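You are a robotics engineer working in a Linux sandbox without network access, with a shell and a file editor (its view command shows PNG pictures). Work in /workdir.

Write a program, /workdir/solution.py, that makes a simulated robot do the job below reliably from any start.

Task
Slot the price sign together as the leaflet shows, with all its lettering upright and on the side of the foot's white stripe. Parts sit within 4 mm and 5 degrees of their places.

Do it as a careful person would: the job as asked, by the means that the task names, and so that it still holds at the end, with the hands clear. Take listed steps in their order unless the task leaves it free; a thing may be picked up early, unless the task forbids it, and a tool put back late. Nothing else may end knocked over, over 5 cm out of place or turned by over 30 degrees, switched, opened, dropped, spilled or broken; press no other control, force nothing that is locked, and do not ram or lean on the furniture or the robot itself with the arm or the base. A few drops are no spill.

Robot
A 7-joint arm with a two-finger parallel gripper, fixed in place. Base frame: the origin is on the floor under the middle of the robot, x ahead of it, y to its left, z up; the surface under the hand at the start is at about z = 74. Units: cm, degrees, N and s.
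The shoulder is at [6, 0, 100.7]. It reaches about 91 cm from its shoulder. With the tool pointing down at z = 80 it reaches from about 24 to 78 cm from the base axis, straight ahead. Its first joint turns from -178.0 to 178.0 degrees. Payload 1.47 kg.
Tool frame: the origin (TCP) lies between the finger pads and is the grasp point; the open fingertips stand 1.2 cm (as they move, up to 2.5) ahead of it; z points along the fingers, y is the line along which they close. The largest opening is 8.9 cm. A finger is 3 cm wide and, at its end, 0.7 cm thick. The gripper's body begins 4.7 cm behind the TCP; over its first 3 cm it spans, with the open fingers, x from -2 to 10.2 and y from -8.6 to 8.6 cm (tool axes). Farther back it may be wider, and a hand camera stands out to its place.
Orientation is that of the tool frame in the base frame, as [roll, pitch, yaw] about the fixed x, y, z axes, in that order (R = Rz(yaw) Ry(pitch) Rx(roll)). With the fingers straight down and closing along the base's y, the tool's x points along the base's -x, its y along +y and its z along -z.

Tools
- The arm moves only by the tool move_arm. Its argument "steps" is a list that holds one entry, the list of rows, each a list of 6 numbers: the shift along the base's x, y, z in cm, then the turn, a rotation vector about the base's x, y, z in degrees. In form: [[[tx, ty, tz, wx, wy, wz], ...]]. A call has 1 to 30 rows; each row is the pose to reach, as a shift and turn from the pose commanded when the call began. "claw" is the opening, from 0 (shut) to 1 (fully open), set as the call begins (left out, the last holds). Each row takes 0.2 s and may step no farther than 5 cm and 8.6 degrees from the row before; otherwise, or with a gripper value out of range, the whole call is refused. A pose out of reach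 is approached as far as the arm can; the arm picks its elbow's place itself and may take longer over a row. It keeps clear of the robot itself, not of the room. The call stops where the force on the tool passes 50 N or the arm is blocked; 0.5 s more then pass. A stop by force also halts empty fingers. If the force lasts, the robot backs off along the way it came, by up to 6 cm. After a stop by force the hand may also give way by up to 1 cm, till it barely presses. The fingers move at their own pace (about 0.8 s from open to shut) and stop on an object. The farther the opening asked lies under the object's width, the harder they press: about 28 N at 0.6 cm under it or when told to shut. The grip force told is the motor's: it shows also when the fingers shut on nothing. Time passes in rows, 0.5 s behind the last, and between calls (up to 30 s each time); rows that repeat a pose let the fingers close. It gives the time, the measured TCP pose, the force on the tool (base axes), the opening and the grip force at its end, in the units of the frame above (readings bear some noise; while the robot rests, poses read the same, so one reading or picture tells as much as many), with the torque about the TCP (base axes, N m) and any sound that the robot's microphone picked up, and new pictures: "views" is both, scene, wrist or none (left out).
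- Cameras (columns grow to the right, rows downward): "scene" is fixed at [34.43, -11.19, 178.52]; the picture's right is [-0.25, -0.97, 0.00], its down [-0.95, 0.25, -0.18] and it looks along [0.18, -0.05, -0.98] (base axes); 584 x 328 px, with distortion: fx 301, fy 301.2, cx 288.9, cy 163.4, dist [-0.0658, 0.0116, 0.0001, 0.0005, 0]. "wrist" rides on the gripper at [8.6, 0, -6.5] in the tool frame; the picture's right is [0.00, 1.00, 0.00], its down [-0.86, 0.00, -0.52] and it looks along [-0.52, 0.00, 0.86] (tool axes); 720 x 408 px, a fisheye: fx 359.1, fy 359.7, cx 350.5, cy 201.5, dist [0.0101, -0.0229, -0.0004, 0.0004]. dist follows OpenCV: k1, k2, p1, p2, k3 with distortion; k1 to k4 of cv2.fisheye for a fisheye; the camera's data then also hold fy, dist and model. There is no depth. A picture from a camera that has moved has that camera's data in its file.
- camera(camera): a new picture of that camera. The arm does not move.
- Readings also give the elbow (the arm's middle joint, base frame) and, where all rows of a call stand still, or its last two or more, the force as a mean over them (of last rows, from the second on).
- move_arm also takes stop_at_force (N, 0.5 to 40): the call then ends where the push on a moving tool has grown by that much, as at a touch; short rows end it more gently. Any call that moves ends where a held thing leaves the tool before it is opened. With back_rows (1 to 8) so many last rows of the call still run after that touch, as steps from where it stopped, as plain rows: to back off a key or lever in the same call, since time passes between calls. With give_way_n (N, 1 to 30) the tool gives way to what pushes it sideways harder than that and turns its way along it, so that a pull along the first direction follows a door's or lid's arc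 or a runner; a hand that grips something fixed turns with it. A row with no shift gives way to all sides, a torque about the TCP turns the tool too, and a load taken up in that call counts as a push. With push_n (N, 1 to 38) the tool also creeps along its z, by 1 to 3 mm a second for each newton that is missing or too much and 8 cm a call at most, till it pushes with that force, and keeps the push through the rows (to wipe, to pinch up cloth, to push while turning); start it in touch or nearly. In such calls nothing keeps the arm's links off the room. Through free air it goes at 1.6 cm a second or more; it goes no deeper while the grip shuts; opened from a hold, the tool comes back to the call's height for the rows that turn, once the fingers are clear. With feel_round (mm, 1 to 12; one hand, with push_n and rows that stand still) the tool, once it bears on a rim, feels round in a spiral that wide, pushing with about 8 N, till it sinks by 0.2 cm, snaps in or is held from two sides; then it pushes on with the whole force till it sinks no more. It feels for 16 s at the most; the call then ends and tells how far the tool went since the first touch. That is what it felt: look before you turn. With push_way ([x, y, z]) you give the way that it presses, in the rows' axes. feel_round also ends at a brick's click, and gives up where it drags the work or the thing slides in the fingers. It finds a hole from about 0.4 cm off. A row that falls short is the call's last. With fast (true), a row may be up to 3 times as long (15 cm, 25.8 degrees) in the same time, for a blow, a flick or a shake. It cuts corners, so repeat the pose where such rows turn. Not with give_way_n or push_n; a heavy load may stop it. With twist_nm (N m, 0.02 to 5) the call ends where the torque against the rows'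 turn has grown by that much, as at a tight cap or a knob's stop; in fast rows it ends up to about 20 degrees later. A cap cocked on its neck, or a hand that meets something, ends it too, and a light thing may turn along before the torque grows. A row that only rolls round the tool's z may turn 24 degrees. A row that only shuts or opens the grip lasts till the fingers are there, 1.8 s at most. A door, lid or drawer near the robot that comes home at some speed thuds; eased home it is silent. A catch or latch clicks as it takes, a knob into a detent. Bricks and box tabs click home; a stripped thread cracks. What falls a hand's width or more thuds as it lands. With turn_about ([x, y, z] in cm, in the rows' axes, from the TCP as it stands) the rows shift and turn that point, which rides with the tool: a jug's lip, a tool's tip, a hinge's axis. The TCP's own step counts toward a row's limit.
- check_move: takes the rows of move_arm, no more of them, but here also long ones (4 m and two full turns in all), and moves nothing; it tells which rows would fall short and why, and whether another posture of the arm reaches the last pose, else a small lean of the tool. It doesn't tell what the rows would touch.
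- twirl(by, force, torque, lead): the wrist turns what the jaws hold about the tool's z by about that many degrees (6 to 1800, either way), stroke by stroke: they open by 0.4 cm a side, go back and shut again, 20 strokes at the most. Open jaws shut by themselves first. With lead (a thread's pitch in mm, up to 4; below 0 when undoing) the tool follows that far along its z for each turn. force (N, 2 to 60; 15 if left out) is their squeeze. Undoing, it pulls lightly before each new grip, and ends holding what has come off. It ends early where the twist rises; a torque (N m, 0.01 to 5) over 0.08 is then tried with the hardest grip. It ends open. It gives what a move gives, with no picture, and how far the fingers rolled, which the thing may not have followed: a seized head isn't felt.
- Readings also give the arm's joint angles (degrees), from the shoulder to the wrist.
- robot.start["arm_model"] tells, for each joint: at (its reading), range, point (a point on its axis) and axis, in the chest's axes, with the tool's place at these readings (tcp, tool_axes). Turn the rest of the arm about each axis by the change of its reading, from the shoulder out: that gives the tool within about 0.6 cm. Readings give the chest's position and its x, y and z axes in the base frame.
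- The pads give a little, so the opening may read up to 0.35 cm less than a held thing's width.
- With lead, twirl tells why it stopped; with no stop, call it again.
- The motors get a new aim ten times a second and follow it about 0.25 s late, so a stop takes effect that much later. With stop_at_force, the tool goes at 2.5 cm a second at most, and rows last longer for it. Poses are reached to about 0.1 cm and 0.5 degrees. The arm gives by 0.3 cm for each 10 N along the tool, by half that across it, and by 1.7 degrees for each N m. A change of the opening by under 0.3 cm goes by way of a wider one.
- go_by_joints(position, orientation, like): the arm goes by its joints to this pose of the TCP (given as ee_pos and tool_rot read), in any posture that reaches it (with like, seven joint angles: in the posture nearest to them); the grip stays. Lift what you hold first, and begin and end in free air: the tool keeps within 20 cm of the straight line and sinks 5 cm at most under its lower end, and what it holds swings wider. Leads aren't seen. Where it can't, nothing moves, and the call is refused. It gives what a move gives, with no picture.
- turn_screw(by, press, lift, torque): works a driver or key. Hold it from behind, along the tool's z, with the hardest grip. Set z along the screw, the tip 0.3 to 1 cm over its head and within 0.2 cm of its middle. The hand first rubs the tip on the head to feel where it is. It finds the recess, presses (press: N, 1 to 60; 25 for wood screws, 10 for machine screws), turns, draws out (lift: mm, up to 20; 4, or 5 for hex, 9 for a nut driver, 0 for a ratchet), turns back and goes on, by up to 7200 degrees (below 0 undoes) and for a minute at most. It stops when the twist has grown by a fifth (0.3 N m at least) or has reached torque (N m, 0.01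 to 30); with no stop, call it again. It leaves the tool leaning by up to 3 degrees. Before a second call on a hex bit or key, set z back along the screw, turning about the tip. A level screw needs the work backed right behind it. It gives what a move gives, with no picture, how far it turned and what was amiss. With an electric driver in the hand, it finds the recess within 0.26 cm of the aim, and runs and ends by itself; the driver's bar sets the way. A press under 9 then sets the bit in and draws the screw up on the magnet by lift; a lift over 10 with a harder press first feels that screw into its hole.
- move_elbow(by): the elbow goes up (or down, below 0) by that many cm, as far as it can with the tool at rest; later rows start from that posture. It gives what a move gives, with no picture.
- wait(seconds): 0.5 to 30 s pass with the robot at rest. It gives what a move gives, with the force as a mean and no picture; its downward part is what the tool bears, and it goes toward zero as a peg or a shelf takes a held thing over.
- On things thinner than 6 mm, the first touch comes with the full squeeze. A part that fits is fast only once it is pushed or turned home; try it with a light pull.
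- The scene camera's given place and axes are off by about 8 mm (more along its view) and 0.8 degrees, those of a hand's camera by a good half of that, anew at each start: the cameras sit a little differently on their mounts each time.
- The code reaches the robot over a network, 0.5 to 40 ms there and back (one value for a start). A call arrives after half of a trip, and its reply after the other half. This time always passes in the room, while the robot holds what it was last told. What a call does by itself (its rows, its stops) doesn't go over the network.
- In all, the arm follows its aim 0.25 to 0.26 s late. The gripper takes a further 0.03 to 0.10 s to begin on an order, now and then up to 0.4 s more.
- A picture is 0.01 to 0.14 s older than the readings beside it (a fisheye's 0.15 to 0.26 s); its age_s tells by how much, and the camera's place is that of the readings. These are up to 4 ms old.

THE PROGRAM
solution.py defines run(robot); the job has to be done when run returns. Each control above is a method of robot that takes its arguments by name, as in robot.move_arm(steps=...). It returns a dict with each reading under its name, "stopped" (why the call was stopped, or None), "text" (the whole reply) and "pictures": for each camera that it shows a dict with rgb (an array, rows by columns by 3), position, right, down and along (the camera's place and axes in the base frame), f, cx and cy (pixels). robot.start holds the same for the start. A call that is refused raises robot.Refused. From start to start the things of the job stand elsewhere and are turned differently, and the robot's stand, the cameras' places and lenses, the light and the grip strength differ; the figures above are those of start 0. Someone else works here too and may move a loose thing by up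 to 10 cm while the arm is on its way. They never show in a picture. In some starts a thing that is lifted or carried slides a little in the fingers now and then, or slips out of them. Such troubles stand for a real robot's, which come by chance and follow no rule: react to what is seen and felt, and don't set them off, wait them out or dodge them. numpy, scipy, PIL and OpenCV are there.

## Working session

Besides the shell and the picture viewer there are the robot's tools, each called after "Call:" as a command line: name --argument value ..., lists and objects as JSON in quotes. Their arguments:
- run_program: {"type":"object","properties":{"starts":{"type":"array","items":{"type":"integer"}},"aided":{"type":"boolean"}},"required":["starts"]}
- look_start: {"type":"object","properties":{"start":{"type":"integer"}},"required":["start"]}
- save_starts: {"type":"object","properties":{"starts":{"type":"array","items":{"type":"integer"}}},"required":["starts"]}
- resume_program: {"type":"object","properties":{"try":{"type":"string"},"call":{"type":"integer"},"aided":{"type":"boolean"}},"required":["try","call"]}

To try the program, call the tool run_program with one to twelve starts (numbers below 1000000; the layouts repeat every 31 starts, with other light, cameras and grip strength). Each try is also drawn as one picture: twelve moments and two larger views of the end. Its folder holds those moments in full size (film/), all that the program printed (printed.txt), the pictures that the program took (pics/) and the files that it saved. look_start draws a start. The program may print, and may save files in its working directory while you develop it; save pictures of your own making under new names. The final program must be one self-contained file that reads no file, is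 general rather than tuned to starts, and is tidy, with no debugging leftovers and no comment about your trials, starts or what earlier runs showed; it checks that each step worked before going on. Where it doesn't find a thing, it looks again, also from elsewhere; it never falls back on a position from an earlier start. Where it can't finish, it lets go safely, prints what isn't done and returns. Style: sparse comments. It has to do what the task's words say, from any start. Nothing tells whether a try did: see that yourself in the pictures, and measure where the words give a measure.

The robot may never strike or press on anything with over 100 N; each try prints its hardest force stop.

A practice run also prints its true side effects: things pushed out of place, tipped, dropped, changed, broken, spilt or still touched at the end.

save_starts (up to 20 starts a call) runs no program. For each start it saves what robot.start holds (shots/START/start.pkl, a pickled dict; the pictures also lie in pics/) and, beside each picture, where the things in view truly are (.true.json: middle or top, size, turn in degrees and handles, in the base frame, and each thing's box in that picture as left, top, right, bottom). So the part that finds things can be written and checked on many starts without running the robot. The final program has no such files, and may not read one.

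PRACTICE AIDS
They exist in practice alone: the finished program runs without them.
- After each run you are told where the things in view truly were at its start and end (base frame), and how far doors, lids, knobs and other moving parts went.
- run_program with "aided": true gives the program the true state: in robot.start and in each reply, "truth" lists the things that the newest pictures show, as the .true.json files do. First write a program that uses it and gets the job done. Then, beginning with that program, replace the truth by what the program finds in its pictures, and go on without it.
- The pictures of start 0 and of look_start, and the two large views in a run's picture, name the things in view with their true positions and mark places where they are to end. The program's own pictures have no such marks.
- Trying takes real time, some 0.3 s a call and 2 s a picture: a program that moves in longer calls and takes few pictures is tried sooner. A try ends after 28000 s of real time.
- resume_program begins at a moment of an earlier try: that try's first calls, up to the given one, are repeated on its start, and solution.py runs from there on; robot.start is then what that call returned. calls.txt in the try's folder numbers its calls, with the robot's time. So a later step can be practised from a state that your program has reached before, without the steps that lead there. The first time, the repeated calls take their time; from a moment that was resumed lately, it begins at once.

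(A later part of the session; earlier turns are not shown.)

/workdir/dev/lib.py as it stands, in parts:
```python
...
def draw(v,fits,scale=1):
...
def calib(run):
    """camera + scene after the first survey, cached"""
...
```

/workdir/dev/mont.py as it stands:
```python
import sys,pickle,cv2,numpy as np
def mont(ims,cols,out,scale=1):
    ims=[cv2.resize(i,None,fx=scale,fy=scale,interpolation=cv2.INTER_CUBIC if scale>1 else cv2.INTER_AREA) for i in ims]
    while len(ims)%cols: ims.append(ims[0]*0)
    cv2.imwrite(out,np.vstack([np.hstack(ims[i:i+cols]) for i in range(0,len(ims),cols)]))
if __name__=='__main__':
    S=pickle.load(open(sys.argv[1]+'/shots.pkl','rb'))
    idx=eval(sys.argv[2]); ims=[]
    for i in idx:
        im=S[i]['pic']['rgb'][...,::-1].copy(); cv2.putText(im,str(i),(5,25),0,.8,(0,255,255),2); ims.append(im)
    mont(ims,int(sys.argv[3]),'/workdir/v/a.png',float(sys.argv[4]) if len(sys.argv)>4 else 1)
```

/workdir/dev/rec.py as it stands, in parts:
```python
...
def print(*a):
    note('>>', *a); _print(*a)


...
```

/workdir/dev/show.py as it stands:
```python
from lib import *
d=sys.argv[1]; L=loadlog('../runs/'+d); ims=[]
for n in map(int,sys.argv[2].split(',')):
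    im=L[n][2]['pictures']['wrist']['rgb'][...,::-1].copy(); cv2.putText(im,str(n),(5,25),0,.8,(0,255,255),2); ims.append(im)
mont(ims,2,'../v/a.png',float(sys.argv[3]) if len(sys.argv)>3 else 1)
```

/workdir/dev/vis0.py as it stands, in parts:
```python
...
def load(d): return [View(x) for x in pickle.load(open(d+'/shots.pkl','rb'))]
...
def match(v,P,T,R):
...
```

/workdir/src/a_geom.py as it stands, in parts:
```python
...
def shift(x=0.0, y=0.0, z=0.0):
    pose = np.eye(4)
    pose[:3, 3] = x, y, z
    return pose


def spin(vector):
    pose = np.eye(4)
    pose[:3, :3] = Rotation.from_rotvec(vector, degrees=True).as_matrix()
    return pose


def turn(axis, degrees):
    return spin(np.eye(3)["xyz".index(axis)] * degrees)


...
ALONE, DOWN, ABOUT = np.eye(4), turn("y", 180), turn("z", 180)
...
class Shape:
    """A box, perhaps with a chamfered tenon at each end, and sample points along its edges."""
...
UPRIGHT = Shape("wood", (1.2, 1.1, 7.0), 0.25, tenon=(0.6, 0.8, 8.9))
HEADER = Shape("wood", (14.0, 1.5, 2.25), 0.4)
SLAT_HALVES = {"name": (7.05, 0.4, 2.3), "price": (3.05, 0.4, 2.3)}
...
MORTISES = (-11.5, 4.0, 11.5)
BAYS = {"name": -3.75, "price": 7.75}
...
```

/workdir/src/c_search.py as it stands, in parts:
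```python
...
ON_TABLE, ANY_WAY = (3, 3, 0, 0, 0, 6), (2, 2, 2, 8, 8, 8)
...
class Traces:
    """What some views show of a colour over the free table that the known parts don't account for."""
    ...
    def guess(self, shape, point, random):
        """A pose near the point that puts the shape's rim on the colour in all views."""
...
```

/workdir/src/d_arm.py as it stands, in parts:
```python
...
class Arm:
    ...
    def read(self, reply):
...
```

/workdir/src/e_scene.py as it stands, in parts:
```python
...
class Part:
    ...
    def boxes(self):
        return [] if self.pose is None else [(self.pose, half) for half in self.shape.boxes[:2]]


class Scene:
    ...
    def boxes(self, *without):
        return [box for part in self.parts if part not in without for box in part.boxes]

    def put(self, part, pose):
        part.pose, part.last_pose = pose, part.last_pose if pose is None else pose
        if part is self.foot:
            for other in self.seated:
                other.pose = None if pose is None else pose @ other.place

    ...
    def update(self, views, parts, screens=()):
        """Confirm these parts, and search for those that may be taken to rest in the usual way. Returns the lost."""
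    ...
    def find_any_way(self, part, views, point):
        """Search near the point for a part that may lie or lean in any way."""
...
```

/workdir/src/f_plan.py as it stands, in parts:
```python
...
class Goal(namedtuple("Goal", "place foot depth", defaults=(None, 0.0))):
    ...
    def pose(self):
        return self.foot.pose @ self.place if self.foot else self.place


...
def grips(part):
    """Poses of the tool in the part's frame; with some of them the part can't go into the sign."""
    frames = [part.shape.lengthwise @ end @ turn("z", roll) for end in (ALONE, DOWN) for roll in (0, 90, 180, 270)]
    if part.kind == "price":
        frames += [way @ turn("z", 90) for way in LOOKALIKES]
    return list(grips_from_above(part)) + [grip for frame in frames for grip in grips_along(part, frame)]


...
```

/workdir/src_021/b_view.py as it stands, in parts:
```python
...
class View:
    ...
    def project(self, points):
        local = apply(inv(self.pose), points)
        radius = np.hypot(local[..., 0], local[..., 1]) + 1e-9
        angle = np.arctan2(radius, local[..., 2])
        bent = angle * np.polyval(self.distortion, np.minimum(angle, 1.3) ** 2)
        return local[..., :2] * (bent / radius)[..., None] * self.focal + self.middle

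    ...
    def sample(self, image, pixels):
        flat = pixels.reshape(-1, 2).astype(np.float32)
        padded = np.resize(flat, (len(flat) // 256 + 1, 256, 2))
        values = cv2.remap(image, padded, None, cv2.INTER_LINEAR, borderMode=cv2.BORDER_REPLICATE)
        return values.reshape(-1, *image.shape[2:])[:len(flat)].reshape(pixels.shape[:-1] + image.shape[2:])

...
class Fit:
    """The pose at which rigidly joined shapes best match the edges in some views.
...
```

```bash
cd /workdir && sed -n 325,352p runs/021_start3/trace.txt | sed 's/\[[-0-9, ]*\] F/F/' | cut -c1-130; cat dev/h7.py | head -40
```

```text
   #216 517.5 move [51.05, -23.01, 102.0] [-153.0, -0.5, -118.3] F [-0.12, -0.26, -0.08] w 8.83 PIC  
foot [ 63.22 -20.69  75.3 ] -90.5
inspect red price slat [-0.    0.    0.07  0.72  1.45 -0.01] 76 0.84 0.80
inspect upright [-0.    0.01  0.01  0.08 -0.11  0.88] 207 0.90 1.00
inspect upright [ 0.   -0.01  0.01  0.58  0.11  1.16] 208 0.87 1.00
inspect upright [-0.   -0.01  0.01  0.68 -0.06 -0.93] 183 0.87 1.00
plan yellow name slat 0.32 [-0.  0. -1.] [0.  0.  3.1] [0. 0. 0.] 3.2 [ -0.25  -0.38   1.09 149.6    0.02  30.78  90.27]
   #217 520.3 go_b [42.82, 0.63, 97.34] [-179.9, -0.2, -89.5] F [0.0, 0.2, 0.0] w 8.83   
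   #218 521.8 move [43.0, 0.35, 86.42] [179.8, -0.1, -89.4] F [0.51, 0.0, -0.37] w 3.19 PIC  
hover [ 0.03  0.03 -0.  ] 0.08318437616032683
   #219 523.8 move [42.83, 0.53, 83.95] [179.8, -0.1, -89.5] F [0.5, 0.0, -0.2] w 3.19   
   #220 526.0 move [42.6, 1.04, 79.92] [179.7, -0.1, -89.4] F [0.8, 0.7, -0.8] w 3.19   
   #221 527.3 move [42.6, 1.04, 79.91] [179.7, -0.1, -89.4] F [-0.07, -0.2, 0.18] w 0.8 PIC  
held yellow name slat [-0.02  0.06  0.5 ] 170 0.32 0.80
   #222 528.5 move [42.83, 0.75, 81.57] [179.8, -0.1, -89.5] F [-0.3, -0.4, -0.6] w 0.8   
   #223 530.4 move [42.99, 0.67, 101.69] [179.8, -0.1, -89.4] F [0.2, -0.8, -1.0] w 0.8   
   #224 531.7 go_b [55.26, -16.48, 101.47] [179.8, 0.0, -90.6] F [-0.8, 0.2, 0.7] w 0.8   
   #225 532.9 move [55.15, -16.47, 100.95] [179.8, 0.0, -90.6] F [0.31, -0.34, -0.49] w 0.8 PIC  
held yellow name slat [-0.02  0.06  0.04] 175 1.00 0.84
sign [-0.14  0.01 -0.   -0.   -0.   -0.25] 750 0.93 0.66
   #226 535.6 move [63.33, -16.53, 98.57] [180.0, -0.1, -90.5] F [0.3, 0.3, 0.3] w 0.8   
   #227 537.3 move [63.27, -16.52, 97.36] [180.0, -0.1, -90.5] F [0.3, 0.0, 0.2] w 0.8   
lower [ 0.01 -0.02  6.05] [0.3 0.  0.2] False
   #228 541.0 move [63.25, -16.64, 91.94] [180.0, -0.1, -90.5] F [0.3, -0.2, -0.8] w 0.8   
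lower [-0.01 -0.14  0.63] [ 0.3 -0.2 -0.8] False
   #229 542.7 move [63.34, -16.49, 91.27] [-179.7, 0.0, -90.6] F [-0.1, -0.6, -0.2] w 0.8  stopped in row 6: the force on the tool
lower [ 0.08  0.01 -0.04] [-0.1 -0.6 -0.2] True
   #230 544.0 move [63.24, -16.43, 91.27] [-179.7, 0.0, -90.6] F [0.06, 0.13, 0.22] w 1.98   
from lib import *
for d in sys.argv[1:]:
    try: L=pickle.load(open('../runs/'+d+'/log.pkl','rb'))
    except Exception: continue
    t0=None; prev=None; k=0
    for n,(name,kw,r) in enumerate(L[:600]):
        if not(isinstance(r,dict) and 'ee_pos' in r): continue
        if r['finger_force']>15 and r['gripper_width']>.5 and t0 is None: t0=r['clock']; p0=r['ee_pos']; w=r['gripper_width']; k+=1
        if t0 is not None and r['gripper_width']<.3:
            print(d,'grip',k,'w',w,'dt %.1f..%.1f'%(prev['clock']-t0,r['clock']-t0),name[:4],np.array(p0).round(0),np.array(prev['ee_pos']).round(0),np.array(r['ee_pos']).round(0)); t0=None
        if r['finger_force']<5: t0=None
        prev=r
```

```bash
cd /workdir/dev && cat > t1.py <<'EOF'
from lib import *
cam,sc,V=calib('022_start16')
hold=None
v=V[98]
up=[p for p in sc.uprights]
# hold from the plan: lean 45, z .7
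part=sc.uprights[0]
g=[g for g in grips(part) if abs(g.pose[2,3]+.7)<.01 and abs(g.pose[1,3]-1.89)<.01 and g.seats][0]
hold=inv(g.pose); print(hold)
ims=[]
for n in (98,102,118):
    v=V[n]
    for d in (0,.6,1.2,1.8):
        f=Fit([(UPRIGHT,ALONE)], v.tool@shift(.707*d,0,.707*d)@hold,[v],(0.3,.15,.3,.3,.2,.3),.5,[],v.tool)
        print(n,d,(inv(v.tool)@f.pose-hold)[:3,3],round(f.seen),round(f.match,2))
        if n==118: ims.append(draw(v,[f],3)[:600,800:1300])
mont(ims,4,'../v/a.png',.65)
EOF
python3 t1.py
```

```text
[[-0.    0.71  0.71 -0.84]
 [-1.   -0.   -0.   -0.  ]
 [ 0.   -0.71  0.71  1.83]
 [ 0.    0.    0.    1.  ]]
98 0 [-0.02  0.03  0.03] 91 0.95
98 0.6 [-0.02  0.03  0.06] 91 0.94
98 1.2 [1.06 0.02 1.09] 103 0.43
98 1.8 [1.07 0.02 1.12] 103 0.43
102 0 [0.16 0.02 0.22] 92 0.97
102 0.6 [0.4  0.02 0.45] 96 0.09
102 1.2 [1.5  0.01 1.49] 107 0.4
102 1.8 [1.53 0.01 1.53] 107 0.4
118 0 [-0.05  0.02 -0.14] 89 0.39
118 0.6 [0.47 0.02 0.37] 95 0.09
118 1.2 [1.08 0.01 0.99] 101 0.97
118 1.8 [1.69 0.01 1.58] 108 0.4
```

View /workdir/v/a.png

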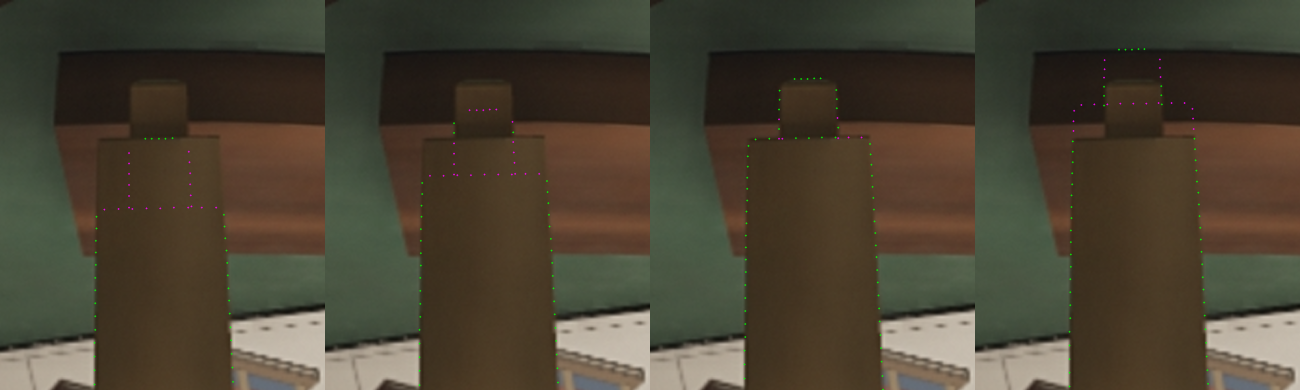

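```bash
cd /workdir && for r in 4 12; do echo == $r; grep -n '>>\|any way\|trace of\|^plan\|^shove\|^MEND\|^read' runs/022_start$r/trace.txt | cut -c1-130 | awk '/TEST DROP .* slat/{p=1} p' | head -28; done
```

```text
== 4
274:>> TEST DROP red price slat over
301:MEND red price slat inf
302:>> Trouble: the red price slat is not in its place
311:trace of red price slat [ 70.48 -14.42  83.64]
320:trace of yellow price slat [64.01 16.95 76.84]
329:any way yellow price slat [64.03 16.97 76.79] [-0. -0.  1.] 0.87 lying 0.15 1
330:read yellow price slat 0.9374153 0.22571458
349:trace of red price slat [ 70.48 -14.42  83.64]
360:>> Trouble: the red price slat is not to be found
369:trace of red price slat [ 70.48 -14.42  83.64]
396:trace of red price slat [ 70.48 -14.42  83.64]
407:>> Trouble: the red price slat is not to be found
416:trace of red price slat [ 70.48 -14.42  83.64]
443:trace of red price slat [ 70.48 -14.42  83.64]
454:>> Trouble: the red price slat is not to be found
463:trace of red price slat [ 70.48 -14.42  83.64]
472:any way red price slat [ 72.4  -13.33  78.29] [-1.    0.02  0.  ] 0.53 lying 0.41 1
478:>> Trouble: the red price slat is no longer where it was
493:>> Trouble: the red price slat is no longer where it was
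508:>> Trouble: the red price slat is no longer where it was
523:>> Trouble: the red price slat is no longer where it was
524:>> Not done: the red price slat is no longer where it was. Missing from the sign: red price slat, yellow name slat, yellow pri
== 12
233:>> TEST DROP red price slat over
261:MEND red price slat inf
262:>> Trouble: the red price slat is not in its place
271:trace of red price slat [64.36 -2.19 83.71]
281:trace of red price slat [74.   -2.8  74.51]
299:trace of red price slat [74.4  -2.4  74.51]
315:trace of red price slat [64.36 -2.19 83.71]
325:trace of red price slat [74.   -2.8  77.01]
336:>> Trouble: the red price slat is not to be found
345:trace of red price slat [64.36 -2.19 83.71]
355:trace of red price slat [74.   -2.8  74.51]
373:trace of red price slat [74.4  -2.4  74.51]
389:trace of red price slat [64.36 -2.19 83.71]
399:trace of red price slat [74.   -2.8  77.01]
410:>> Trouble: the red price slat is not to be found
419:trace of red price slat [64.36 -2.19 83.71]
429:trace of red price slat [74.   -2.8  74.51]
447:trace of red price slat [74.4  -2.8  74.51]
463:trace of red price slat [64.36 -2.19 83.71]
473:trace of red price slat [74.   -2.8  77.01]
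484:>> Trouble: the red price slat is not to be found
493:trace of red price slat [64.36 -2.19 83.71]
503:trace of red price slat [74.   -2.8  74.51]
521:trace of red price slat [74.4  -2.4  74.51]
537:trace of red price slat [64.36 -2.19 83.71]
547:trace of red price slat [74.   -2.8  77.01]
558:>> Trouble: the red price slat is not to be found
567:trace of red price slat [64.36 -2.19 83.71]
```

```bash
cd /workdir && sed -n 281,291p runs/022_start12/trace.txt | grep PIC | cut -c1-60;  sed -n 311,320p runs/022_start4/trace.txt | grep PIC | cut -c1-60; a=$(sed -n 281,291p runs/022_start12/trace.txt | grep PIC | awk '{printf "%s,",substr($1,2)}'); b=$(sed -n 311,320p runs/022_start4/trace.txt | grep PIC | awk '{printf "%s,",substr($1,2)}'); cd dev; python3 show.py 022_start12 ${a%,} .8; cp ../v/a.png ../v/b.png; python3 show.py 022_start4 ${b%,} .8
```

```text
   #182 410.2 move [69.8, -11.13, 97.01] [179.9, 0.9, -117.0
   #184 413.8 move [65.36, -6.41, 97.02] [180.0, 1.1, -157.2
   #187 421.2 move [70.41, 5.76, 97.02] [-179.9, 1.0, 112.8]
   #201 454.4 move [62.15, -25.68, 98.47] [-180.0, -63.2, 53
   #203 458.9 move [56.87, -17.72, 98.5] [180.0, -63.2, 13.6
   #205 463.5 move [69.14, -6.85, 100.4] [158.0, -6.7, 40.9]
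   #207 466.2 move [72.77, -13.89, 101.89] [-180.0, -11.0, 1
```

View /workdir/v/b.png

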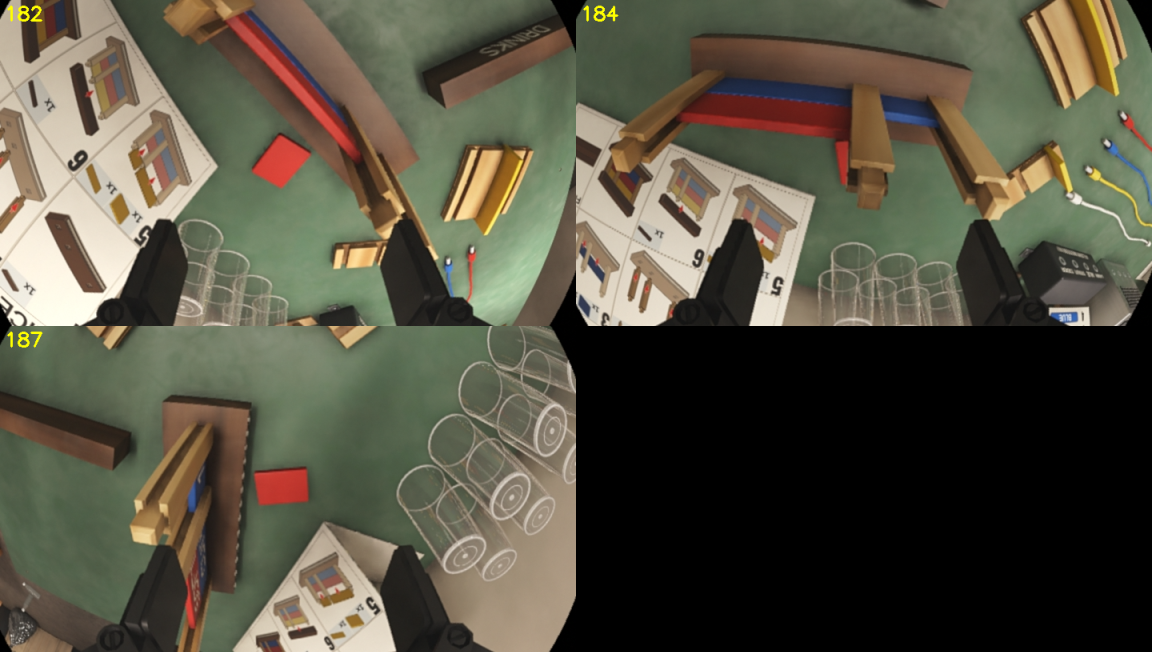

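View /workdir/v/a.png

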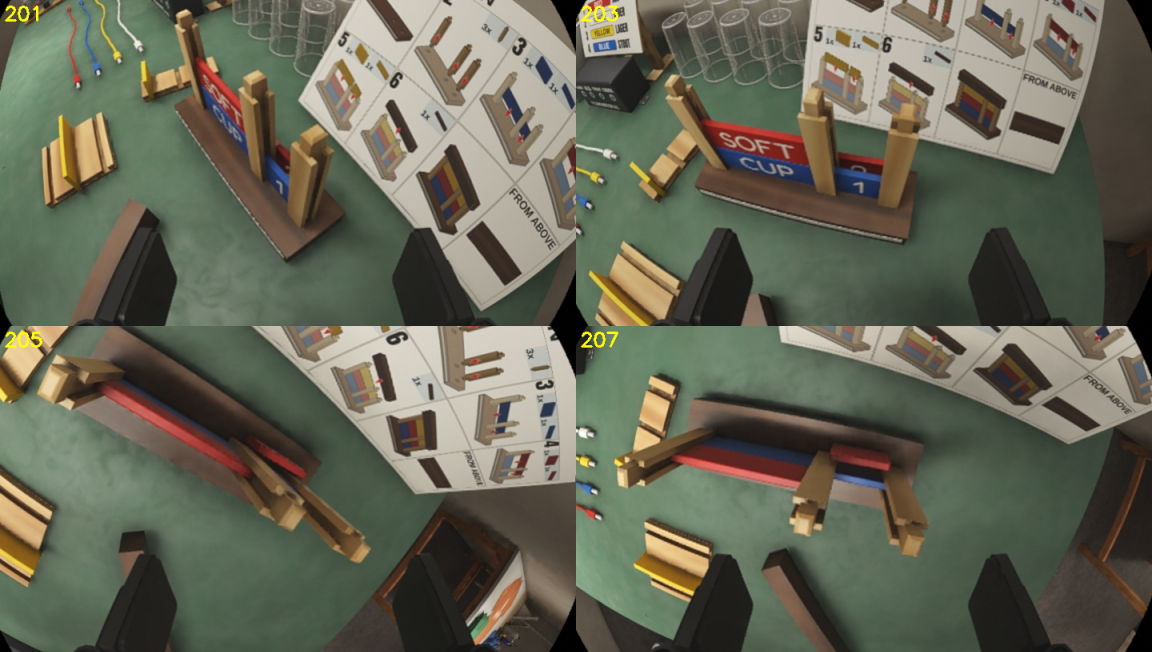

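```bash
cd /workdir/dev && cat >> lib.py <<'EOF'
def seat(sc,n,foot=None):
    """mark the first n steps as done"""
    if foot is not None: sc.foot.pose=shift(*foot[:3])@turn('z',foot[3])
    slats=[shift(BAYS[s.kind],0,1.4+(2*(i//2)+1)*2.3) for i,s in enumerate(sc.slats)]
    for p,pl in list(zip(sc.uprights+sc.slats,[shift(x,0,8.4) for x in MORTISES]+slats))[:n]: p.place=pl; p.checked=True
    sc.put(sc.foot,sc.foot.pose)
def lastfoot(run,line):
    import re
    L=open(f'../runs/{run}/trace.txt').read().split('\n')[:line]
    m=re.match(r'foot \[(.*?)\] (.*)',[l for l in L if l.startswith('foot [')][-1]); return [*map(float,m[1].split()),float(m[2])]
EOF
cat > t2.py <<'EOF'
from lib import *
run='022_start12'
cam,sc,V=calib(run); seat(sc,6,lastfoot(run,281))
part=sc.slats[3]; part.pose=None
views=[V[n] for n in (182,184,187)]
tr=Traces(views,'red',sc.known,sc.free)
mont([cv2.cvtColor(np.uint8((im+.5)*255),8) for im in tr.images]+[cv2.cvtColor(np.uint8(sc.free)*255,8)],2,'../v/a.png',.7) if 0 else None
ims=[cv2.cvtColor(np.uint8((im+.5)*255),8) for im in tr.images]+[cv2.resize(cv2.cvtColor(np.uint8(sc.free[::-1,::-1])*255,8),(720,408))]
mont(ims,2,'../v/a.png',.7)
r=np.random.default_rng(0)
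for _ in range(3):
    g=tr.guess(part.shape,np.array([74,-2.8,74.5]),r); print(g[:3,3],g[2,:3])
    for reach in (1,.5):
        f=Fit([(part.shape,ALONE)],g,views,ANY_WAY,reach,sc.boxes(part)); g=f.pose; print('  ',g[:3,3],g[2,:3],f.seen,f.match,f.tint,f.strayed)
EOF
python3 t2.py
```

```text
[71.22 -5.25 76.42] [0.15 0.55 0.82]
   [72.59 -4.41 76.17] [-0.01  0.55  0.83] 229.9999999981544 0.3416589766474026 0.7459219098091125 False
   [72.62 -4.4  76.16] [-0.01  0.55  0.83] 230.99999999814548 0.35513959548166796 0.7480905055999756 False
[67.33 -4.86 79.98] [-0.06  0.34 -0.94]
   [66.7  -4.78 80.69] [-0.09  0.53 -0.84] 241.9999999986235 0.22588664549926615 0.07538340985774994 False
   [66.76 -4.61 80.41] [ 0.01  0.57 -0.82] 238.99999999859642 0.2531437060520449 0.06712770462036133 False
[68.18 -7.19 78.82] [ 0.97  0.03 -0.26]
   [68.19 -7.12 78.37] [ 0.99  0.03 -0.11] 186.9999999987387 0.16696699722595396 0.1642065793275833 False
   [68.22 -7.05 78.31] [ 1.    0.01 -0.05] 196.99999999863158 0.16623421688009107 0.17446835339069366 False
```

View /workdir/v/a.png

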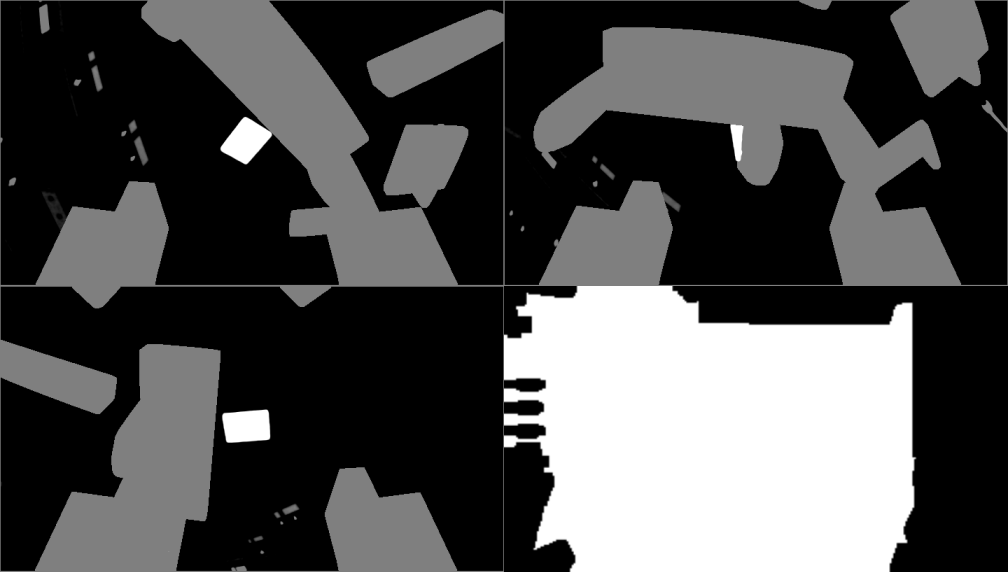

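```bash
cd /workdir/dev && grep -m1 '^survey' ../runs/022_start12/trace.txt | cut -c1-700; cat > bench_mk.py <<'EOF'
from lib import *
import re
def note(*a): pass
cases=[]
for f in sorted(glob.glob('../runs/02[0-9]*/trace.txt')):
    run=f.split('/')[2]; L=open(f).read().split('\n'); seen=set()
    for i,l in enumerate(L):
        m=re.match(r'trace of (.*) \[(.*)\]',l)
        if not m: continue
        pt=np.array(m[2].split(),float); key=(m[1],*np.round(pt/3))
        if key in seen: continue
        seen.add(key)
        calls=[]; res=None; j=i+1
        while L[j].startswith('   #'):
            if 'PIC' in L[j]: calls.append(int(L[j].split()[0][1:]))
            j+=1
        a=re.match(r'any way .* \[(.*?)\] \[(.*?)\] (\S+)',L[j])
        if a: res=(np.array(a[1].split(),float),np.array(a[2].split(),float),float(a[3]))
        sv=[x for x in L[j:] if x.startswith('survey')]
        if not sv or len(calls)<2: continue
        cases.append(dict(run=run,name=m[1],point=pt,calls=calls,res=res,survey=eval(sv[0][7:],{'array':np.array})))
pickle.dump(cases,open('bench.pkl','wb'))
for k,c in enumerate(cases): print(k,c['run'],c['name'],c['point'],len(c['calls']),c['res'])
EOF
python3 bench_mk.py | cut -c1-170
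```

```text
survey [('foot', (array([66.43, -9.76, 75.41]), 105)), ('blue nam', (array([51.55, 13.1 , 76.91]), 64)), ('blue pri', (array([67.85, 20.08, 76.91]), 65)), ('red name', (array([41.64, 17.9 , 76.91]), 64)), ('red pric', (array([72.82, 17.71, 76.91]), 65)), ('yellow n', (array([46.61, 15.49, 76.91]), 64)), ('yellow p', (array([62.84, 22.41, 76.91]), 65)), ('name sla', (array([46.63, 15.43, 74.83]), 64)), ('price sl', (array([67.83, 20.01, 74.83]), 65)), ('header', (array([40.53, -5.01, 76.26]), 2)), ('upright', (array([ 60.41, -36.63,  75.11]), 86)), ('upright', (array([ 59.  , -30.43,  75.11]), 88)), ('upright', (array([ 66.33, -43.86,  75.11]), 75))]
0 020_start19 upright [ 74.8  -40.4   74.51] 3 (array([ 74.65, -43.13,  75.13]), array([-0.04,  1.  , -0.  ]), 0.72)
1 020_start22 red name slat [42.8  -0.4  76.93] 4 (array([43.39,  1.24, 76.  ]), array([0.  , 1.  , 0.03]), 0.73)
2 021_start0 blue name slat [50.54  1.63 76.85] 4 (array([51.6 ,  2.25, 75.9 ]), array([0., 1., 0.]), 0.83)
3 021_start0 header [44.8   0.   74.45] 4 None
4 021_start0 header [ 44.4  -12.4   82.95] 4 (array([ 50.01, -21.83,  77.61]), array([0.1 , 0.07, 0.99]), 0.94)
5 021_start11 blue price slat [66.   21.6  74.39] 4 None
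6 021_start11 blue price slat [64.    9.6  82.89] 4 None
7 021_start11 yellow price slat [68.   24.82 76.79] 4 None
8 021_start11 yellow price slat [68.   25.6  76.89] 4 (array([67.9 , 25.71, 76.07]), array([ 1.  , -0.01, -0.01]), 0.52)
9 021_start11 yellow price slat [68.8  26.   74.39] 3 (array([67.74, 24.98, 76.81]), array([0.  , 0.01, 1.  ]), 0.79)
10 021_start11 header [46.   13.2  75.39] 4 (array([48.77,  6.54, 77.66]), array([-0.11, -0.05,  0.99]), 0.93)
11 021_start22 upright [ 62.   -46.8   74.44] 3 (array([ 65.37, -46.67,  75.18]), array([-0.01,  1.  ,  0.  ]), 0.9)
12 021_start22 upright [ 65.36 -46.74  75.04] 3 (array([ 65.64, -46.41,  75.17]), array([ 0.01, -1.  , -0.  ]), 0.76)
13 021_start22 red name slat [32.4   3.6  74.44] 4 (array([30.95,  5.02, 74.4 ]), array([ 0.  , -1.  ,  0.04]), 0.93)
14 021_start22 red name slat [27.6   6.8  74.44] 4 (array([26.14,  3.96, 74.4 ]), array([-0.,  1.,  0.]), 0.82)
15 021_start3 blue price slat [61.2  5.6 74.4] 4 (array([61.32,  5.56, 75.95]), array([ 0.01, -1.  ,  0.02]), 0.74)
16 021_start3 header [61.6  4.8 74.4] 4 None
17 021_start3 header [ 49.2 -12.   74.4] 4 None
18 021_start3 header [ 51.2 -22.   74.4] 4 None
19 021_start3 header [60.8  4.8 74.4] 4 None
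20 021_start5 blue price slat [72.3   3.42 76.9 ] 4 (array([71.39,  4.83, 77.87]), array([ 0.  , -0.01, -1.  ]), 0.9)
21 021_start5 red price slat [ 53.96 -19.83  83.7 ] 4 (array([ 53.41, -19.97,  91.37]), array([ 0.29,  0.26, -0.92]), 0.91)
22 021_start5 header [ 37.95 -18.44  76.25] 4 (array([ 38.36, -18.56,  76.25]), array([-0.,  0.,  1.]), 0.97)
23 021_start6 blue price slat [67.16 18.16 76.85] 4 (array([67.05, 18.77, 76.81]), array([-0.  ,  0.01,  1.  ]), 0.84)
24 021_start6 header [ 47.03 -10.37  76.2 ] 4 (array([ 46.97, -10.19,  76.19]), array([-0., -0., -1.]), 0.92)
25 021_start7 blue name slat [55.86 17.8  76.86] 4 (array([53.96, 18.78, 75.88]), array([-0.  ,  1.  ,  0.01]), 0.88)
26 021_start7 blue name slat [51.29 19.2  75.88] 4 (array([52.15, 19.08, 77.12]), array([-0.02,  0.82, -0.57]), 0.52)
27 021_start7 yellow name slat [50.44 18.77 76.86] 4 (array([49.12, 18.9 , 76.79]), array([0.  , 0.02, 1.  ]), 0.78)
28 021_start9 blue price slat [58.4  -6.   76.94] 4 (array([58.5 , -6.12, 74.32]), array([ 0.  , -1.  , -0.01]), 0.99)
29 021_start9 header [ 42.4  -22.8   76.94] 4 (array([ 47.97, -20.8 ,  76.23]), array([ 0., -0., -1.]), 0.96)
30 022_start10 upright [40.4   6.   74.43] 4 None
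31 022_start10 upright [68.    2.4  78.93] 4 None
32 022_start10 upright [ 60.4  -36.8   78.93] 4 None
33 022_start10 upright [ 61.6  -44.8   74.43] 3 (array([ 62.92, -44.97,  75.13]), array([ 0.01,  1.  , -0.  ]), 0.86)
34 022_start10 upright [46.    6.8  78.93] 4 None
35 022_start10 upright [ 60.8  -36.    87.93] 4 (array([ 60.45, -35.23,  85.68]), array([-0., -0.,  1.]), 0.84)
36 022_start12 red price slat [64.36 -2.19 83.71] 4 None
37 022_start12 red price slat [74.   -2.8  74.51] 3 None
38 022_start12 red price slat [74.   -2.8  77.01] 4 None
39 022_start13 upright [ 59.2  -43.6   75.49] 3 (array([ 57.19, -43.16,  75.13]), array([-0., -1., -0.]), 0.92)
40 022_start13 blue name slat [58.    6.   78.99] 4 (array([57.75,  6.62, 77.85]), array([0.  , 0.01, 1.  ]), 0.95)
41 022_start15 upright [ 56.   -28.    74.49] 4 (array([ 53.45, -28.19,  75.14]), array([ 0., -1., -0.]), 0.87)
42 022_start15 red name slat [51.5  19.95 76.89] 4 (array([50.05, 22.18, 75.96]), array([0.  , 1.  , 0.02]), 0.79)
43 022_start16 upright [ 56.8  -46.    74.53] 3 (array([ 53.48, -46.88,  75.21]), array([ 1.  ,  0.02, -0.  ]), 0.88)
44 022_start16 upright [ 71.2  -32.4   75.53] 3 (array([ 69.68, -31.93,  77.05]), array([ 0.01, -0.96, -0.27]), 0.89)
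45 022_start16 yellow name slat [ 58.   -18.4   75.53] 4 None
46 022_start16 yellow name slat [ 56.   -23.2   74.53] 4 None
47 022_start16 yellow name slat [ 59.2  -13.6   74.53] 4 (array([ 57.44, -19.51,  76.3 ]), array([ 0.,  0., -1.]), 0.89)
48 022_start19 upright [ 72.4 -34.   74.5] 3 (array([ 71.6 , -32.44,  75.11]), array([ 0.01,  1.  , -0.  ]), 0.86)
49 022_start22 upright [ 70.   -13.6   74.47] 4 (array([ 70.52, -12.28,  75.37]), array([ 0.01, -1.  , -0.03]), 0.54)
50 022_start22 upright [ 61.2  -50.    74.47] 3 (array([ 56.54, -50.59,  75.12]), array([-0.01,  1.  ,  0.  ]), 0.82)
51 022_start22 upright [ 67.6  -37.2   74.47] 3 (array([ 68.82, -38.59,  75.09]), array([0.01, 1.  , 0.  ]), 0.88)
52 022_start4 upright [ 62.8  -38.4   74.44] 3 (array([ 59.78, -37.39,  75.12]), array([-1.,  0., -0.]), 0.85)
53 022_start4 red price slat [ 70.48 -14.42  83.64] 4 None
54 022_start4 yellow price slat [64.01 16.95 76.84] 4 (array([64.03, 16.97, 76.79]), array([-0., -0.,  1.]), 0.87)
55 022_start7 upright [ 57.38 -29.8   75.06] 4 (array([ 58.85, -29.68,  75.04]), array([0.01, 1.  , 0.  ]), 0.95)
56 022_start7 red name slat [45.03 19.74 76.86] 4 (array([44.89, 19.15, 76.82]), array([-0.,  0., -1.]), 0.95)
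57 022_start8 upright [ 61.72 -37.07  75.1 ] 4 (array([ 62.46, -36.66,  75.09]), array([-0.01, -1.  , -0.  ]), 0.88)
58 022_start8 blue name slat [60.77 21.67 76.9 ] 4 (array([60.55, 21.61, 76.87]), array([-0.  , -0.19,  0.98]), 0.91)
```

```bash
cd /workdir/dev && cat > bench.py <<'EOF'
from lib import *
import lib, time, multiprocessing as mp
lib.note=lambda *a:None
cases=pickle.load(open('bench.pkl','rb'))
c=dict([c for c in cases if c['run']=='022_start19'][0]); import re
sv=[x for x in open('../runs/022_start19/trace.txt').read().split('\n')[368:] if x.startswith('survey')][0]
cases.append(dict(run='022_start19',name='yellow name slat',point=np.array([72,-5,78.]),calls=[228,230,232,234],res=None,survey=eval(sv[7:],{'array':np.array})))
def build(c,pack=None):
    cam,sc,V=pack or calib(c['run'])
    for p,(n,e) in zip(sc.parts,c['survey']):
        p.place=None; p.last_pose=None
        p.pose=None if e is None else shift(*e[0])@turn('z',e[1])@(p.shape.at_rest if e[0][2]<80 else ALONE)
    ps=[p for p in sc.parts if p.name==c['name']]
    if c['res'] is not None: part=min(ps,key=lambda p: 5 if p.pose is None else norm(p.pose[:3,3]-c['res'][0]))
    else: part=min(ps,key=lambda p: 0 if p.pose is None else 1+norm(p.pose[:3,3]-c['point']))
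    part.pose=None
    return sc,part,[V[n] for n in c['calls']]
def one(run):
    pack=calib(run); out=[]
    for k,c in enumerate(cases):
        if c['run']!=run or (SEL and k not in SEL): continue
        sc,part,views=build(c,pack); got=[]
        lib.note=lambda *a: got.append(a)
        t=time.time(); sc.find_any_way(part,views,c['point']); t=time.time()-t
        g=[a for a in got if a[0]=='any way']
        r=c['res']
        out.append((k,f"{k} {run[1:]} {c['name'][:12]:12s} "+('-' if part.pose is None else f"{part.pose[:3,3].round(1)} {abs(part.pose[2,:3]).round(1)} {g[-1][4]}")+f" {t:.0f}s"+('' if r is None else f" was {r[2]} d={99 if part.pose is None else norm(r[0]-part.pose[:3,3]):.1f}")))
    return out
SEL=[int(x) for x in sys.argv[1].split(',')] if len(sys.argv)>1 and sys.argv[1][0].isdigit() else []
if __name__=='__main__':
    runs=sorted({c['run'] for k,c in enumerate(cases) if not SEL or k in SEL})
    with mp.Pool(2) as P:
        for k,l in sorted(sum(P.map(one,runs,1),[])): print(l)
EOF
export OMP_NUM_THREADS=1; time python3 bench.py > b0.txt; cat b0.txt | sed 's/  */ /g'
```

```text
0 20_start19 upright [ 74.7 -43.1 75.1] [0. 1. 0.] 0.72 lying 0.73 5s was 0.72 d=0.1
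1 20_start22 red name sla [43.4 1.2 76. ] [0. 1. 0.] 0.74 lying 0.14 4s was 0.73 d=0.0
2 21_start0 blue name sl [51.6 2.2 75.9] [0. 1. 0.] 0.83 lying 0.36 2s was 0.83 d=0.0
3 21_start0 header - 6s
4 21_start0 header [ 50. -21.8 77.6] [0.1 0.1 1. ] 0.94 lying 0.30 2s was 0.94 d=0.0
5 21_start11 blue price s [65.2 20.4 76. ] [0. 0.4 0.9] 0.89 lying 0.22 1s
6 21_start11 blue price s - 3s
7 21_start11 yellow price - 3s
8 21_start11 yellow price - 4s was 0.52 d=99.0
9 21_start11 yellow price [67.7 25. 76.8] [0. 0. 1.] 0.72 lying 0.22 3s was 0.79 d=0.0
10 21_start11 header [48.8 6.5 77.7] [0.1 0. 1. ] 0.93 lying 0.27 3s was 0.93 d=0.0
11 21_start22 upright [ 65.4 -46.7 75. ] [0. 1. 0.] 0.90 lying 0.89 2s was 0.9 d=0.1
12 21_start22 upright [ 65.7 -46.4 75. ] [0. 1. 0.] 0.75 lying 0.81 5s was 0.76 d=0.1
13 21_start22 red name sla [30.9 5. 74.3] [0. 1. 0.] 0.93 lying 0.93 1s was 0.93 d=0.1
14 21_start22 red name sla [26.1 4. 74.3] [0. 1. 0.] 0.82 lying 0.82 1s was 0.82 d=0.1
15 21_start3 blue price s - 3s was 0.74 d=99.0
16 21_start3 header - 6s
17 21_start3 header - 6s
18 21_start3 header - 6s
19 21_start3 header - 7s
20 21_start5 blue price s [71.4 4.8 77.9] [0. 0. 1.] 0.89 lying 0.45 1s was 0.9 d=0.0
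21 21_start5 red price sl [ 53.4 -20. 91.4] [0.3 0.3 0.9] 0.91 lying 0.59 1s was 0.91 d=0.0
22 21_start5 header [ 38.4 -18.6 76.2] [0. 0. 1.] 0.97 lying 0.97 2s was 0.97 d=0.0
23 21_start6 blue price s [67.1 18.8 76.8] [0. 0. 1.] 0.83 lying 0.27 3s was 0.84 d=0.0
24 21_start6 header - 7s was 0.92 d=99.0
25 21_start7 blue name sl [54. 18.8 75.9] [0. 1. 0.] 0.91 lying 0.28 2s was 0.88 d=0.0
26 21_start7 blue name sl [51.9 19.1 75.9] [0. 1. 0.] 0.94 lying 0.23 1s was 0.52 d=1.3
27 21_start7 yellow name [49.1 18.9 76.8] [0. 0. 1.] 0.80 lying 0.52 4s was 0.78 d=0.0
28 21_start9 blue price s - 3s was 0.99 d=99.0
29 21_start9 header [ 48. -20.8 76.2] [0. 0. 1.] 0.96 lying 0.95 4s was 0.96 d=0.0
30 22_start10 upright - 5s
31 22_start10 upright - 6s
32 22_start10 upright - 6s
33 22_start10 upright [ 62.9 -45. 75. ] [0. 1. 0.] 0.86 lying 0.87 2s was 0.86 d=0.1
34 22_start10 upright - 6s
35 22_start10 upright [ 60.4 -35.2 85.7] [0. 0. 1.] 0.83 lying 0.30 2s was 0.84 d=0.0
36 22_start12 red price sl - 3s
37 22_start12 red price sl [74.1 -2.8 74.4] [0. 1. 0.] 0.93 lying 0.93 2s
38 22_start12 red price sl - 3s
39 22_start13 upright [ 57.2 -43.2 75.1] [0. 1. 0.] 0.92 lying 0.93 2s was 0.92 d=0.0
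40 22_start13 blue name sl [57.8 6.6 77.9] [0. 0. 1.] 0.95 lying 0.32 1s was 0.95 d=0.0
41 22_start15 upright [ 53.5 -28.2 75.1] [0. 1. 0.] 0.86 lying 0.89 4s was 0.87 d=0.1
42 22_start15 red name sla [50. 22.2 76. ] [0. 1. 0.] 0.79 lying 0.26 5s was 0.79 d=0.0
43 22_start16 upright [ 53.5 -46.9 75.2] [1. 0. 0.] 0.88 lying 0.86 2s was 0.88 d=0.0
44 22_start16 upright [ 69.7 -31.9 77. ] [0. 1. 0.3] 0.89 lying 0.44 2s was 0.89 d=0.0
45 22_start16 yellow name - 3s
46 22_start16 yellow name [ 57.4 -19.5 76.3] [0. 0. 1.] 0.94 lying 0.97 4s
47 22_start16 yellow name [ 57.4 -19.5 76.3] [0. 0. 1.] 0.89 lying 0.87 5s was 0.89 d=0.0
48 22_start19 upright [ 71.6 -32.4 75.1] [0. 1. 0.] 0.86 lying 0.89 3s was 0.86 d=0.0
49 22_start22 upright [ 70.6 -12.3 75.1] [0. 1. 0.] 0.54 lying 0.67 11s was 0.54 d=0.3
50 22_start22 upright [ 56.5 -50.6 75.1] [0. 1. 0.] 0.82 lying 0.82 3s was 0.82 d=0.1
51 22_start22 upright [ 68.8 -38.6 75.1] [0. 1. 0.] 0.88 lying 0.87 3s was 0.88 d=0.0
52 22_start4 upright [ 59.8 -37.4 75.1] [1. 0. 0.] 0.85 lying 0.85 3s was 0.85 d=0.0
53 22_start4 red price sl - 4s
54 22_start4 yellow price [64. 17. 76.8] [0. 0. 1.] 0.86 lying 0.15 2s was 0.87 d=0.0
55 22_start7 upright [ 58.8 -29.7 75.1] [0. 1. 0.] 0.95 lying 0.96 3s was 0.95 d=0.0
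56 22_start7 red name sla [44.9 19.1 76.8] [0. 0. 1.] 0.95 lying 0.43 2s was 0.95 d=0.0
57 22_start8 upright [ 62.5 -36.7 75.1] [0. 1. 0.] 0.88 lying 0.87 3s was 0.88 d=0.0
58 22_start8 blue name sl [60.5 21.6 76.9] [0. 0.2 1. ] 0.90 lying 0.49 2s was 0.91 d=0.0
59 22_start19 yellow name [72.3 -2.9 79.1] [0. 0.3 1. ] 0.93 lying 0.57 2s
real	5m43.212s
user	10m31.470s
sys	0m13.840s
```

```bash
cd /workdir/dev && cat > bench2_mk.py <<'EOF'
import sys; sys.argv=sys.argv[:1]
from bench import *
out={}; packs={}
lines=open('b0.txt').read().split('\n')
for k,c in enumerate(cases):
    if k in (7,8,53): continue
    m=re.findall(r'\[(.*?)\]',lines[k])
    truth=np.array(m[0].split(),float) if m else c['res'][0] if c['res'] is not None else None
    if k==38: truth=np.array([74.1,-2.8,74.4])
    if k==45: truth=np.array([57.4,-19.5,76.3])
    if k==32: truth=np.array([60.4,-35.2,85.7])
    if k==36 or truth is None: continue
    if c['run'] not in packs: packs={c['run']:calib(c['run'])}
    sc,part,views=build(c,packs[c['run']])
    tr=Traces(views,part.shape.colour,sc.known,sc.free)
    out[k]=dict(truth=truth,point=c['point'],kind=part.kind,images=[i.astype('f2') for i in tr.images],table=tr.table,views=[dict(pose=v.pose,focal=v.focal,middle=v.middle,distortion=v.distortion) for v in views])
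pickle.dump(out,open('bench2.pkl','wb'))
EOF
cat > bench2.py <<'EOF'
from lib import *
import time, multiprocessing as mp
C=pickle.load(open('bench2.pkl','rb'))
class V(View):
    pose=None
    def __init__(s,d): s.__dict__.update(d)
SH={'upright':UPRIGHT,'header':HEADER,'name':Shape('red',SLAT_HALVES['name'],.2),'price':Shape('red',SLAT_HALVES['price'],.2)}
if len(sys.argv)>1: exec(open(sys.argv[1]).read()); Traces.guess=guess; Traces.at=globals().get('at',Traces.at)
def one(k):
    c=C[k]; tr=Traces.__new__(Traces); tr.views=[V(d) for d in c['views']]; tr.images=[i.astype('f4') for i in c['images']]; tr.table=c['table']
    r=np.random.default_rng(1); t=time.time()
    ok=[norm(tr.guess(SH[c['kind']],c['point'],r)[:3,3]-c['truth'])<1.0 for _ in range(4)]
    return k,sum(ok),(time.time()-t)/4
with mp.Pool(2) as P: R=P.map(one,sorted(C),1)
print('mean',np.mean([r[1] for r in R])/4,'time',np.mean([r[2] for r in R]),' '.join(f"{k}{C[k]['kind'][0]}:{n}" for k,n,_ in R if n<4))
EOF
export OMP_NUM_THREADS=1; time python3 bench2_mk.py; time python3 bench2.py
cat > g1.py <<'EOF'
def at(self, points):
    votes = np.array([view.sample(image, view.project(points)) for view, image in zip(self.views, self.images)])
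    return votes.mean(0) + np.minimum(votes.min(0), 0)
def guess(self, shape, point, random):
    rim = shape.edges[random.choice(len(shape.edges), 70), 0]
    rim -= 0.15 * np.sign(rim)
    places = point + random.uniform(-1, 1, (40000, 3)) * [9, 9, 5]
    places = places[places[:, 2] > self.table]
    places = places[np.argsort(-self.at(places))[:1500]]
    turns = Rotation.from_euler("xyz", np.c_[random.choice((0, 90), (len(places), 2)), random.uniform(0, 180, len(places))], degrees=True)
    for spread in np.geomspace(1, 0.04, 14):
        offsets = rim @ turns.as_matrix().transpose(0, 2, 1)
        places[:, 2] = np.maximum(places[:, 2], self.table + 0.15 - offsets[..., 2].min(1))
        best = np.tile(np.argsort(-self.at(places[:, None] + offsets).mean(1))[:50], 20)
        noise = random.normal(size=(len(best), 6)) * spread * (np.arange(len(best)) >= 50)[:, None]
        places = places[best] + 2 * noise[:, :3]
        turns = Rotation.from_rotvec(noise[:, 3:] * 2.5 / shape.half.max()) * turns[best]
    return shift(*places[0]) @ spin(turns[0].as_rotvec(degrees=True))
EOF
python3 bench2.py g1.py
```

```text
mean 0.75 time 1.1054968960741733 4h:2 5p:0 9p:0 15p:2 24h:3 28p:0 29h:1 32u:0 35u:3 37p:0 38p:0 45n:0 46n:0 47n:0 54p:3 58n:3
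mean 0.7872340425531915 time 1.11317063772932 4h:3 5p:0 9p:2 13n:2 15p:3 21p:3 24h:2 28p:3 32u:1 35u:1 37p:0 38p:1 45n:0 46n:0 47n:0 58n:3
real	0m42.357s
user	0m34.652s
sys	0m7.467s

real	1m47.403s
user	2m48.335s
sys	0m36.410s
```

```bash
cd /workdir/dev && cat > g2.py <<'EOF'
import os
W=float(os.environ.get('W',.4)); N=int(os.environ.get('N',14))
def at(self, points):
    votes = np.array([view.sample(image, view.project(points)) for view, image in zip(self.views, self.images)])
    return votes.mean(0) + np.minimum(votes.min(0), 0)
def guess(self, shape, point, random):
    rim = shape.edges[random.choice(len(shape.edges), 60), 0]
    rim -= 0.15 * np.sign(rim)
    places = point + random.uniform(-1, 1, (40000, 3)) * [9, 9, 5]
    places = places[places[:, 2] > self.table]
    support = self.at(places)
    order = np.argsort(-support)
    rays = []
    for view, image in zip(self.views, self.images):
        lit = places[(support > 0.05) & (view.sample(image, view.project(places)) > 0.25)]
        rays += [(view.pose[:3, 3], p - view.pose[:3, 3]) for p in lit[:25]]
    eyes, rays = np.array(rays or [(point, point)]).transpose(1, 0, 2)
    places = places[order[:1500]]
    turns = Rotation.from_euler("xyz", np.c_[random.choice((0, 90), (len(places), 2)), random.uniform(0, 180, len(places))], degrees=True)
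    half = shape.corners.max(0) + 0.1
    for spread in np.geomspace(1, 0.04, N):
        axes = turns.as_matrix()
        offsets = rim @ axes.transpose(0, 2, 1)
        places[:, 2] = np.maximum(places[:, 2], self.table + 0.15 - offsets[..., 2].min(1))
        start, way = (eyes - places[:, None]) @ axes, rays @ axes + 1e-9
        one, two = (-half - start) / way, (half - start) / way
        covered = np.minimum(one, two).max(2) < np.maximum(one, two).min(2)
        best = np.tile(np.argsort(-self.at(places[:, None] + offsets).mean(1) - W * covered.mean(1))[:50], 20)
        noise = random.normal(size=(len(best), 6)) * spread * (np.arange(len(best)) >= 50)[:, None]
        places = places[best] + 2 * noise[:, :3]
        turns = Rotation.from_rotvec(noise[:, 3:] * 2.5 / shape.half.max()) * turns[best]
    return shift(*places[0]) @ spin(turns[0].as_rotvec(degrees=True))
EOF
export OMP_NUM_THREADS=1; W=.4 python3 bench2.py g2.py; W=1 python3 bench2.py g2.py
```

```text
mean 0.9042553191489362 time 1.155514488828943 15p:3 21p:3 24h:3 27n:3 32u:1 35u:1 45n:2 46n:2 47n:0
mean 0.9148936170212766 time 1.239981249291846 4h:3 32u:0 35u:2 45n:2 46n:2 47n:0 59n:3
```

```bash
cd /workdir/dev && sed -i 's/(40000, 3)) \* \[9, 9, 5\]/(100000, 3)) * (shape.half.max() + 5)/' g2.py && export OMP_NUM_THREADS=1; W=.7 python3 bench2.py g2.py; python3 - <<'EOF'
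from lib import *
C=pickle.load(open('bench2.pkl','rb'))
mont([cv2.cvtColor(np.uint8((im.astype('f4')+.5)*255),8) for k in (47,32) for im in C[k]['images']],4,'../v/a.png',.45)
EOF
```

```text
mean 0.9414893617021277 time 1.2494682948640052 4h:1 15p:3 35u:1 45n:3 46n:3 47n:2
```

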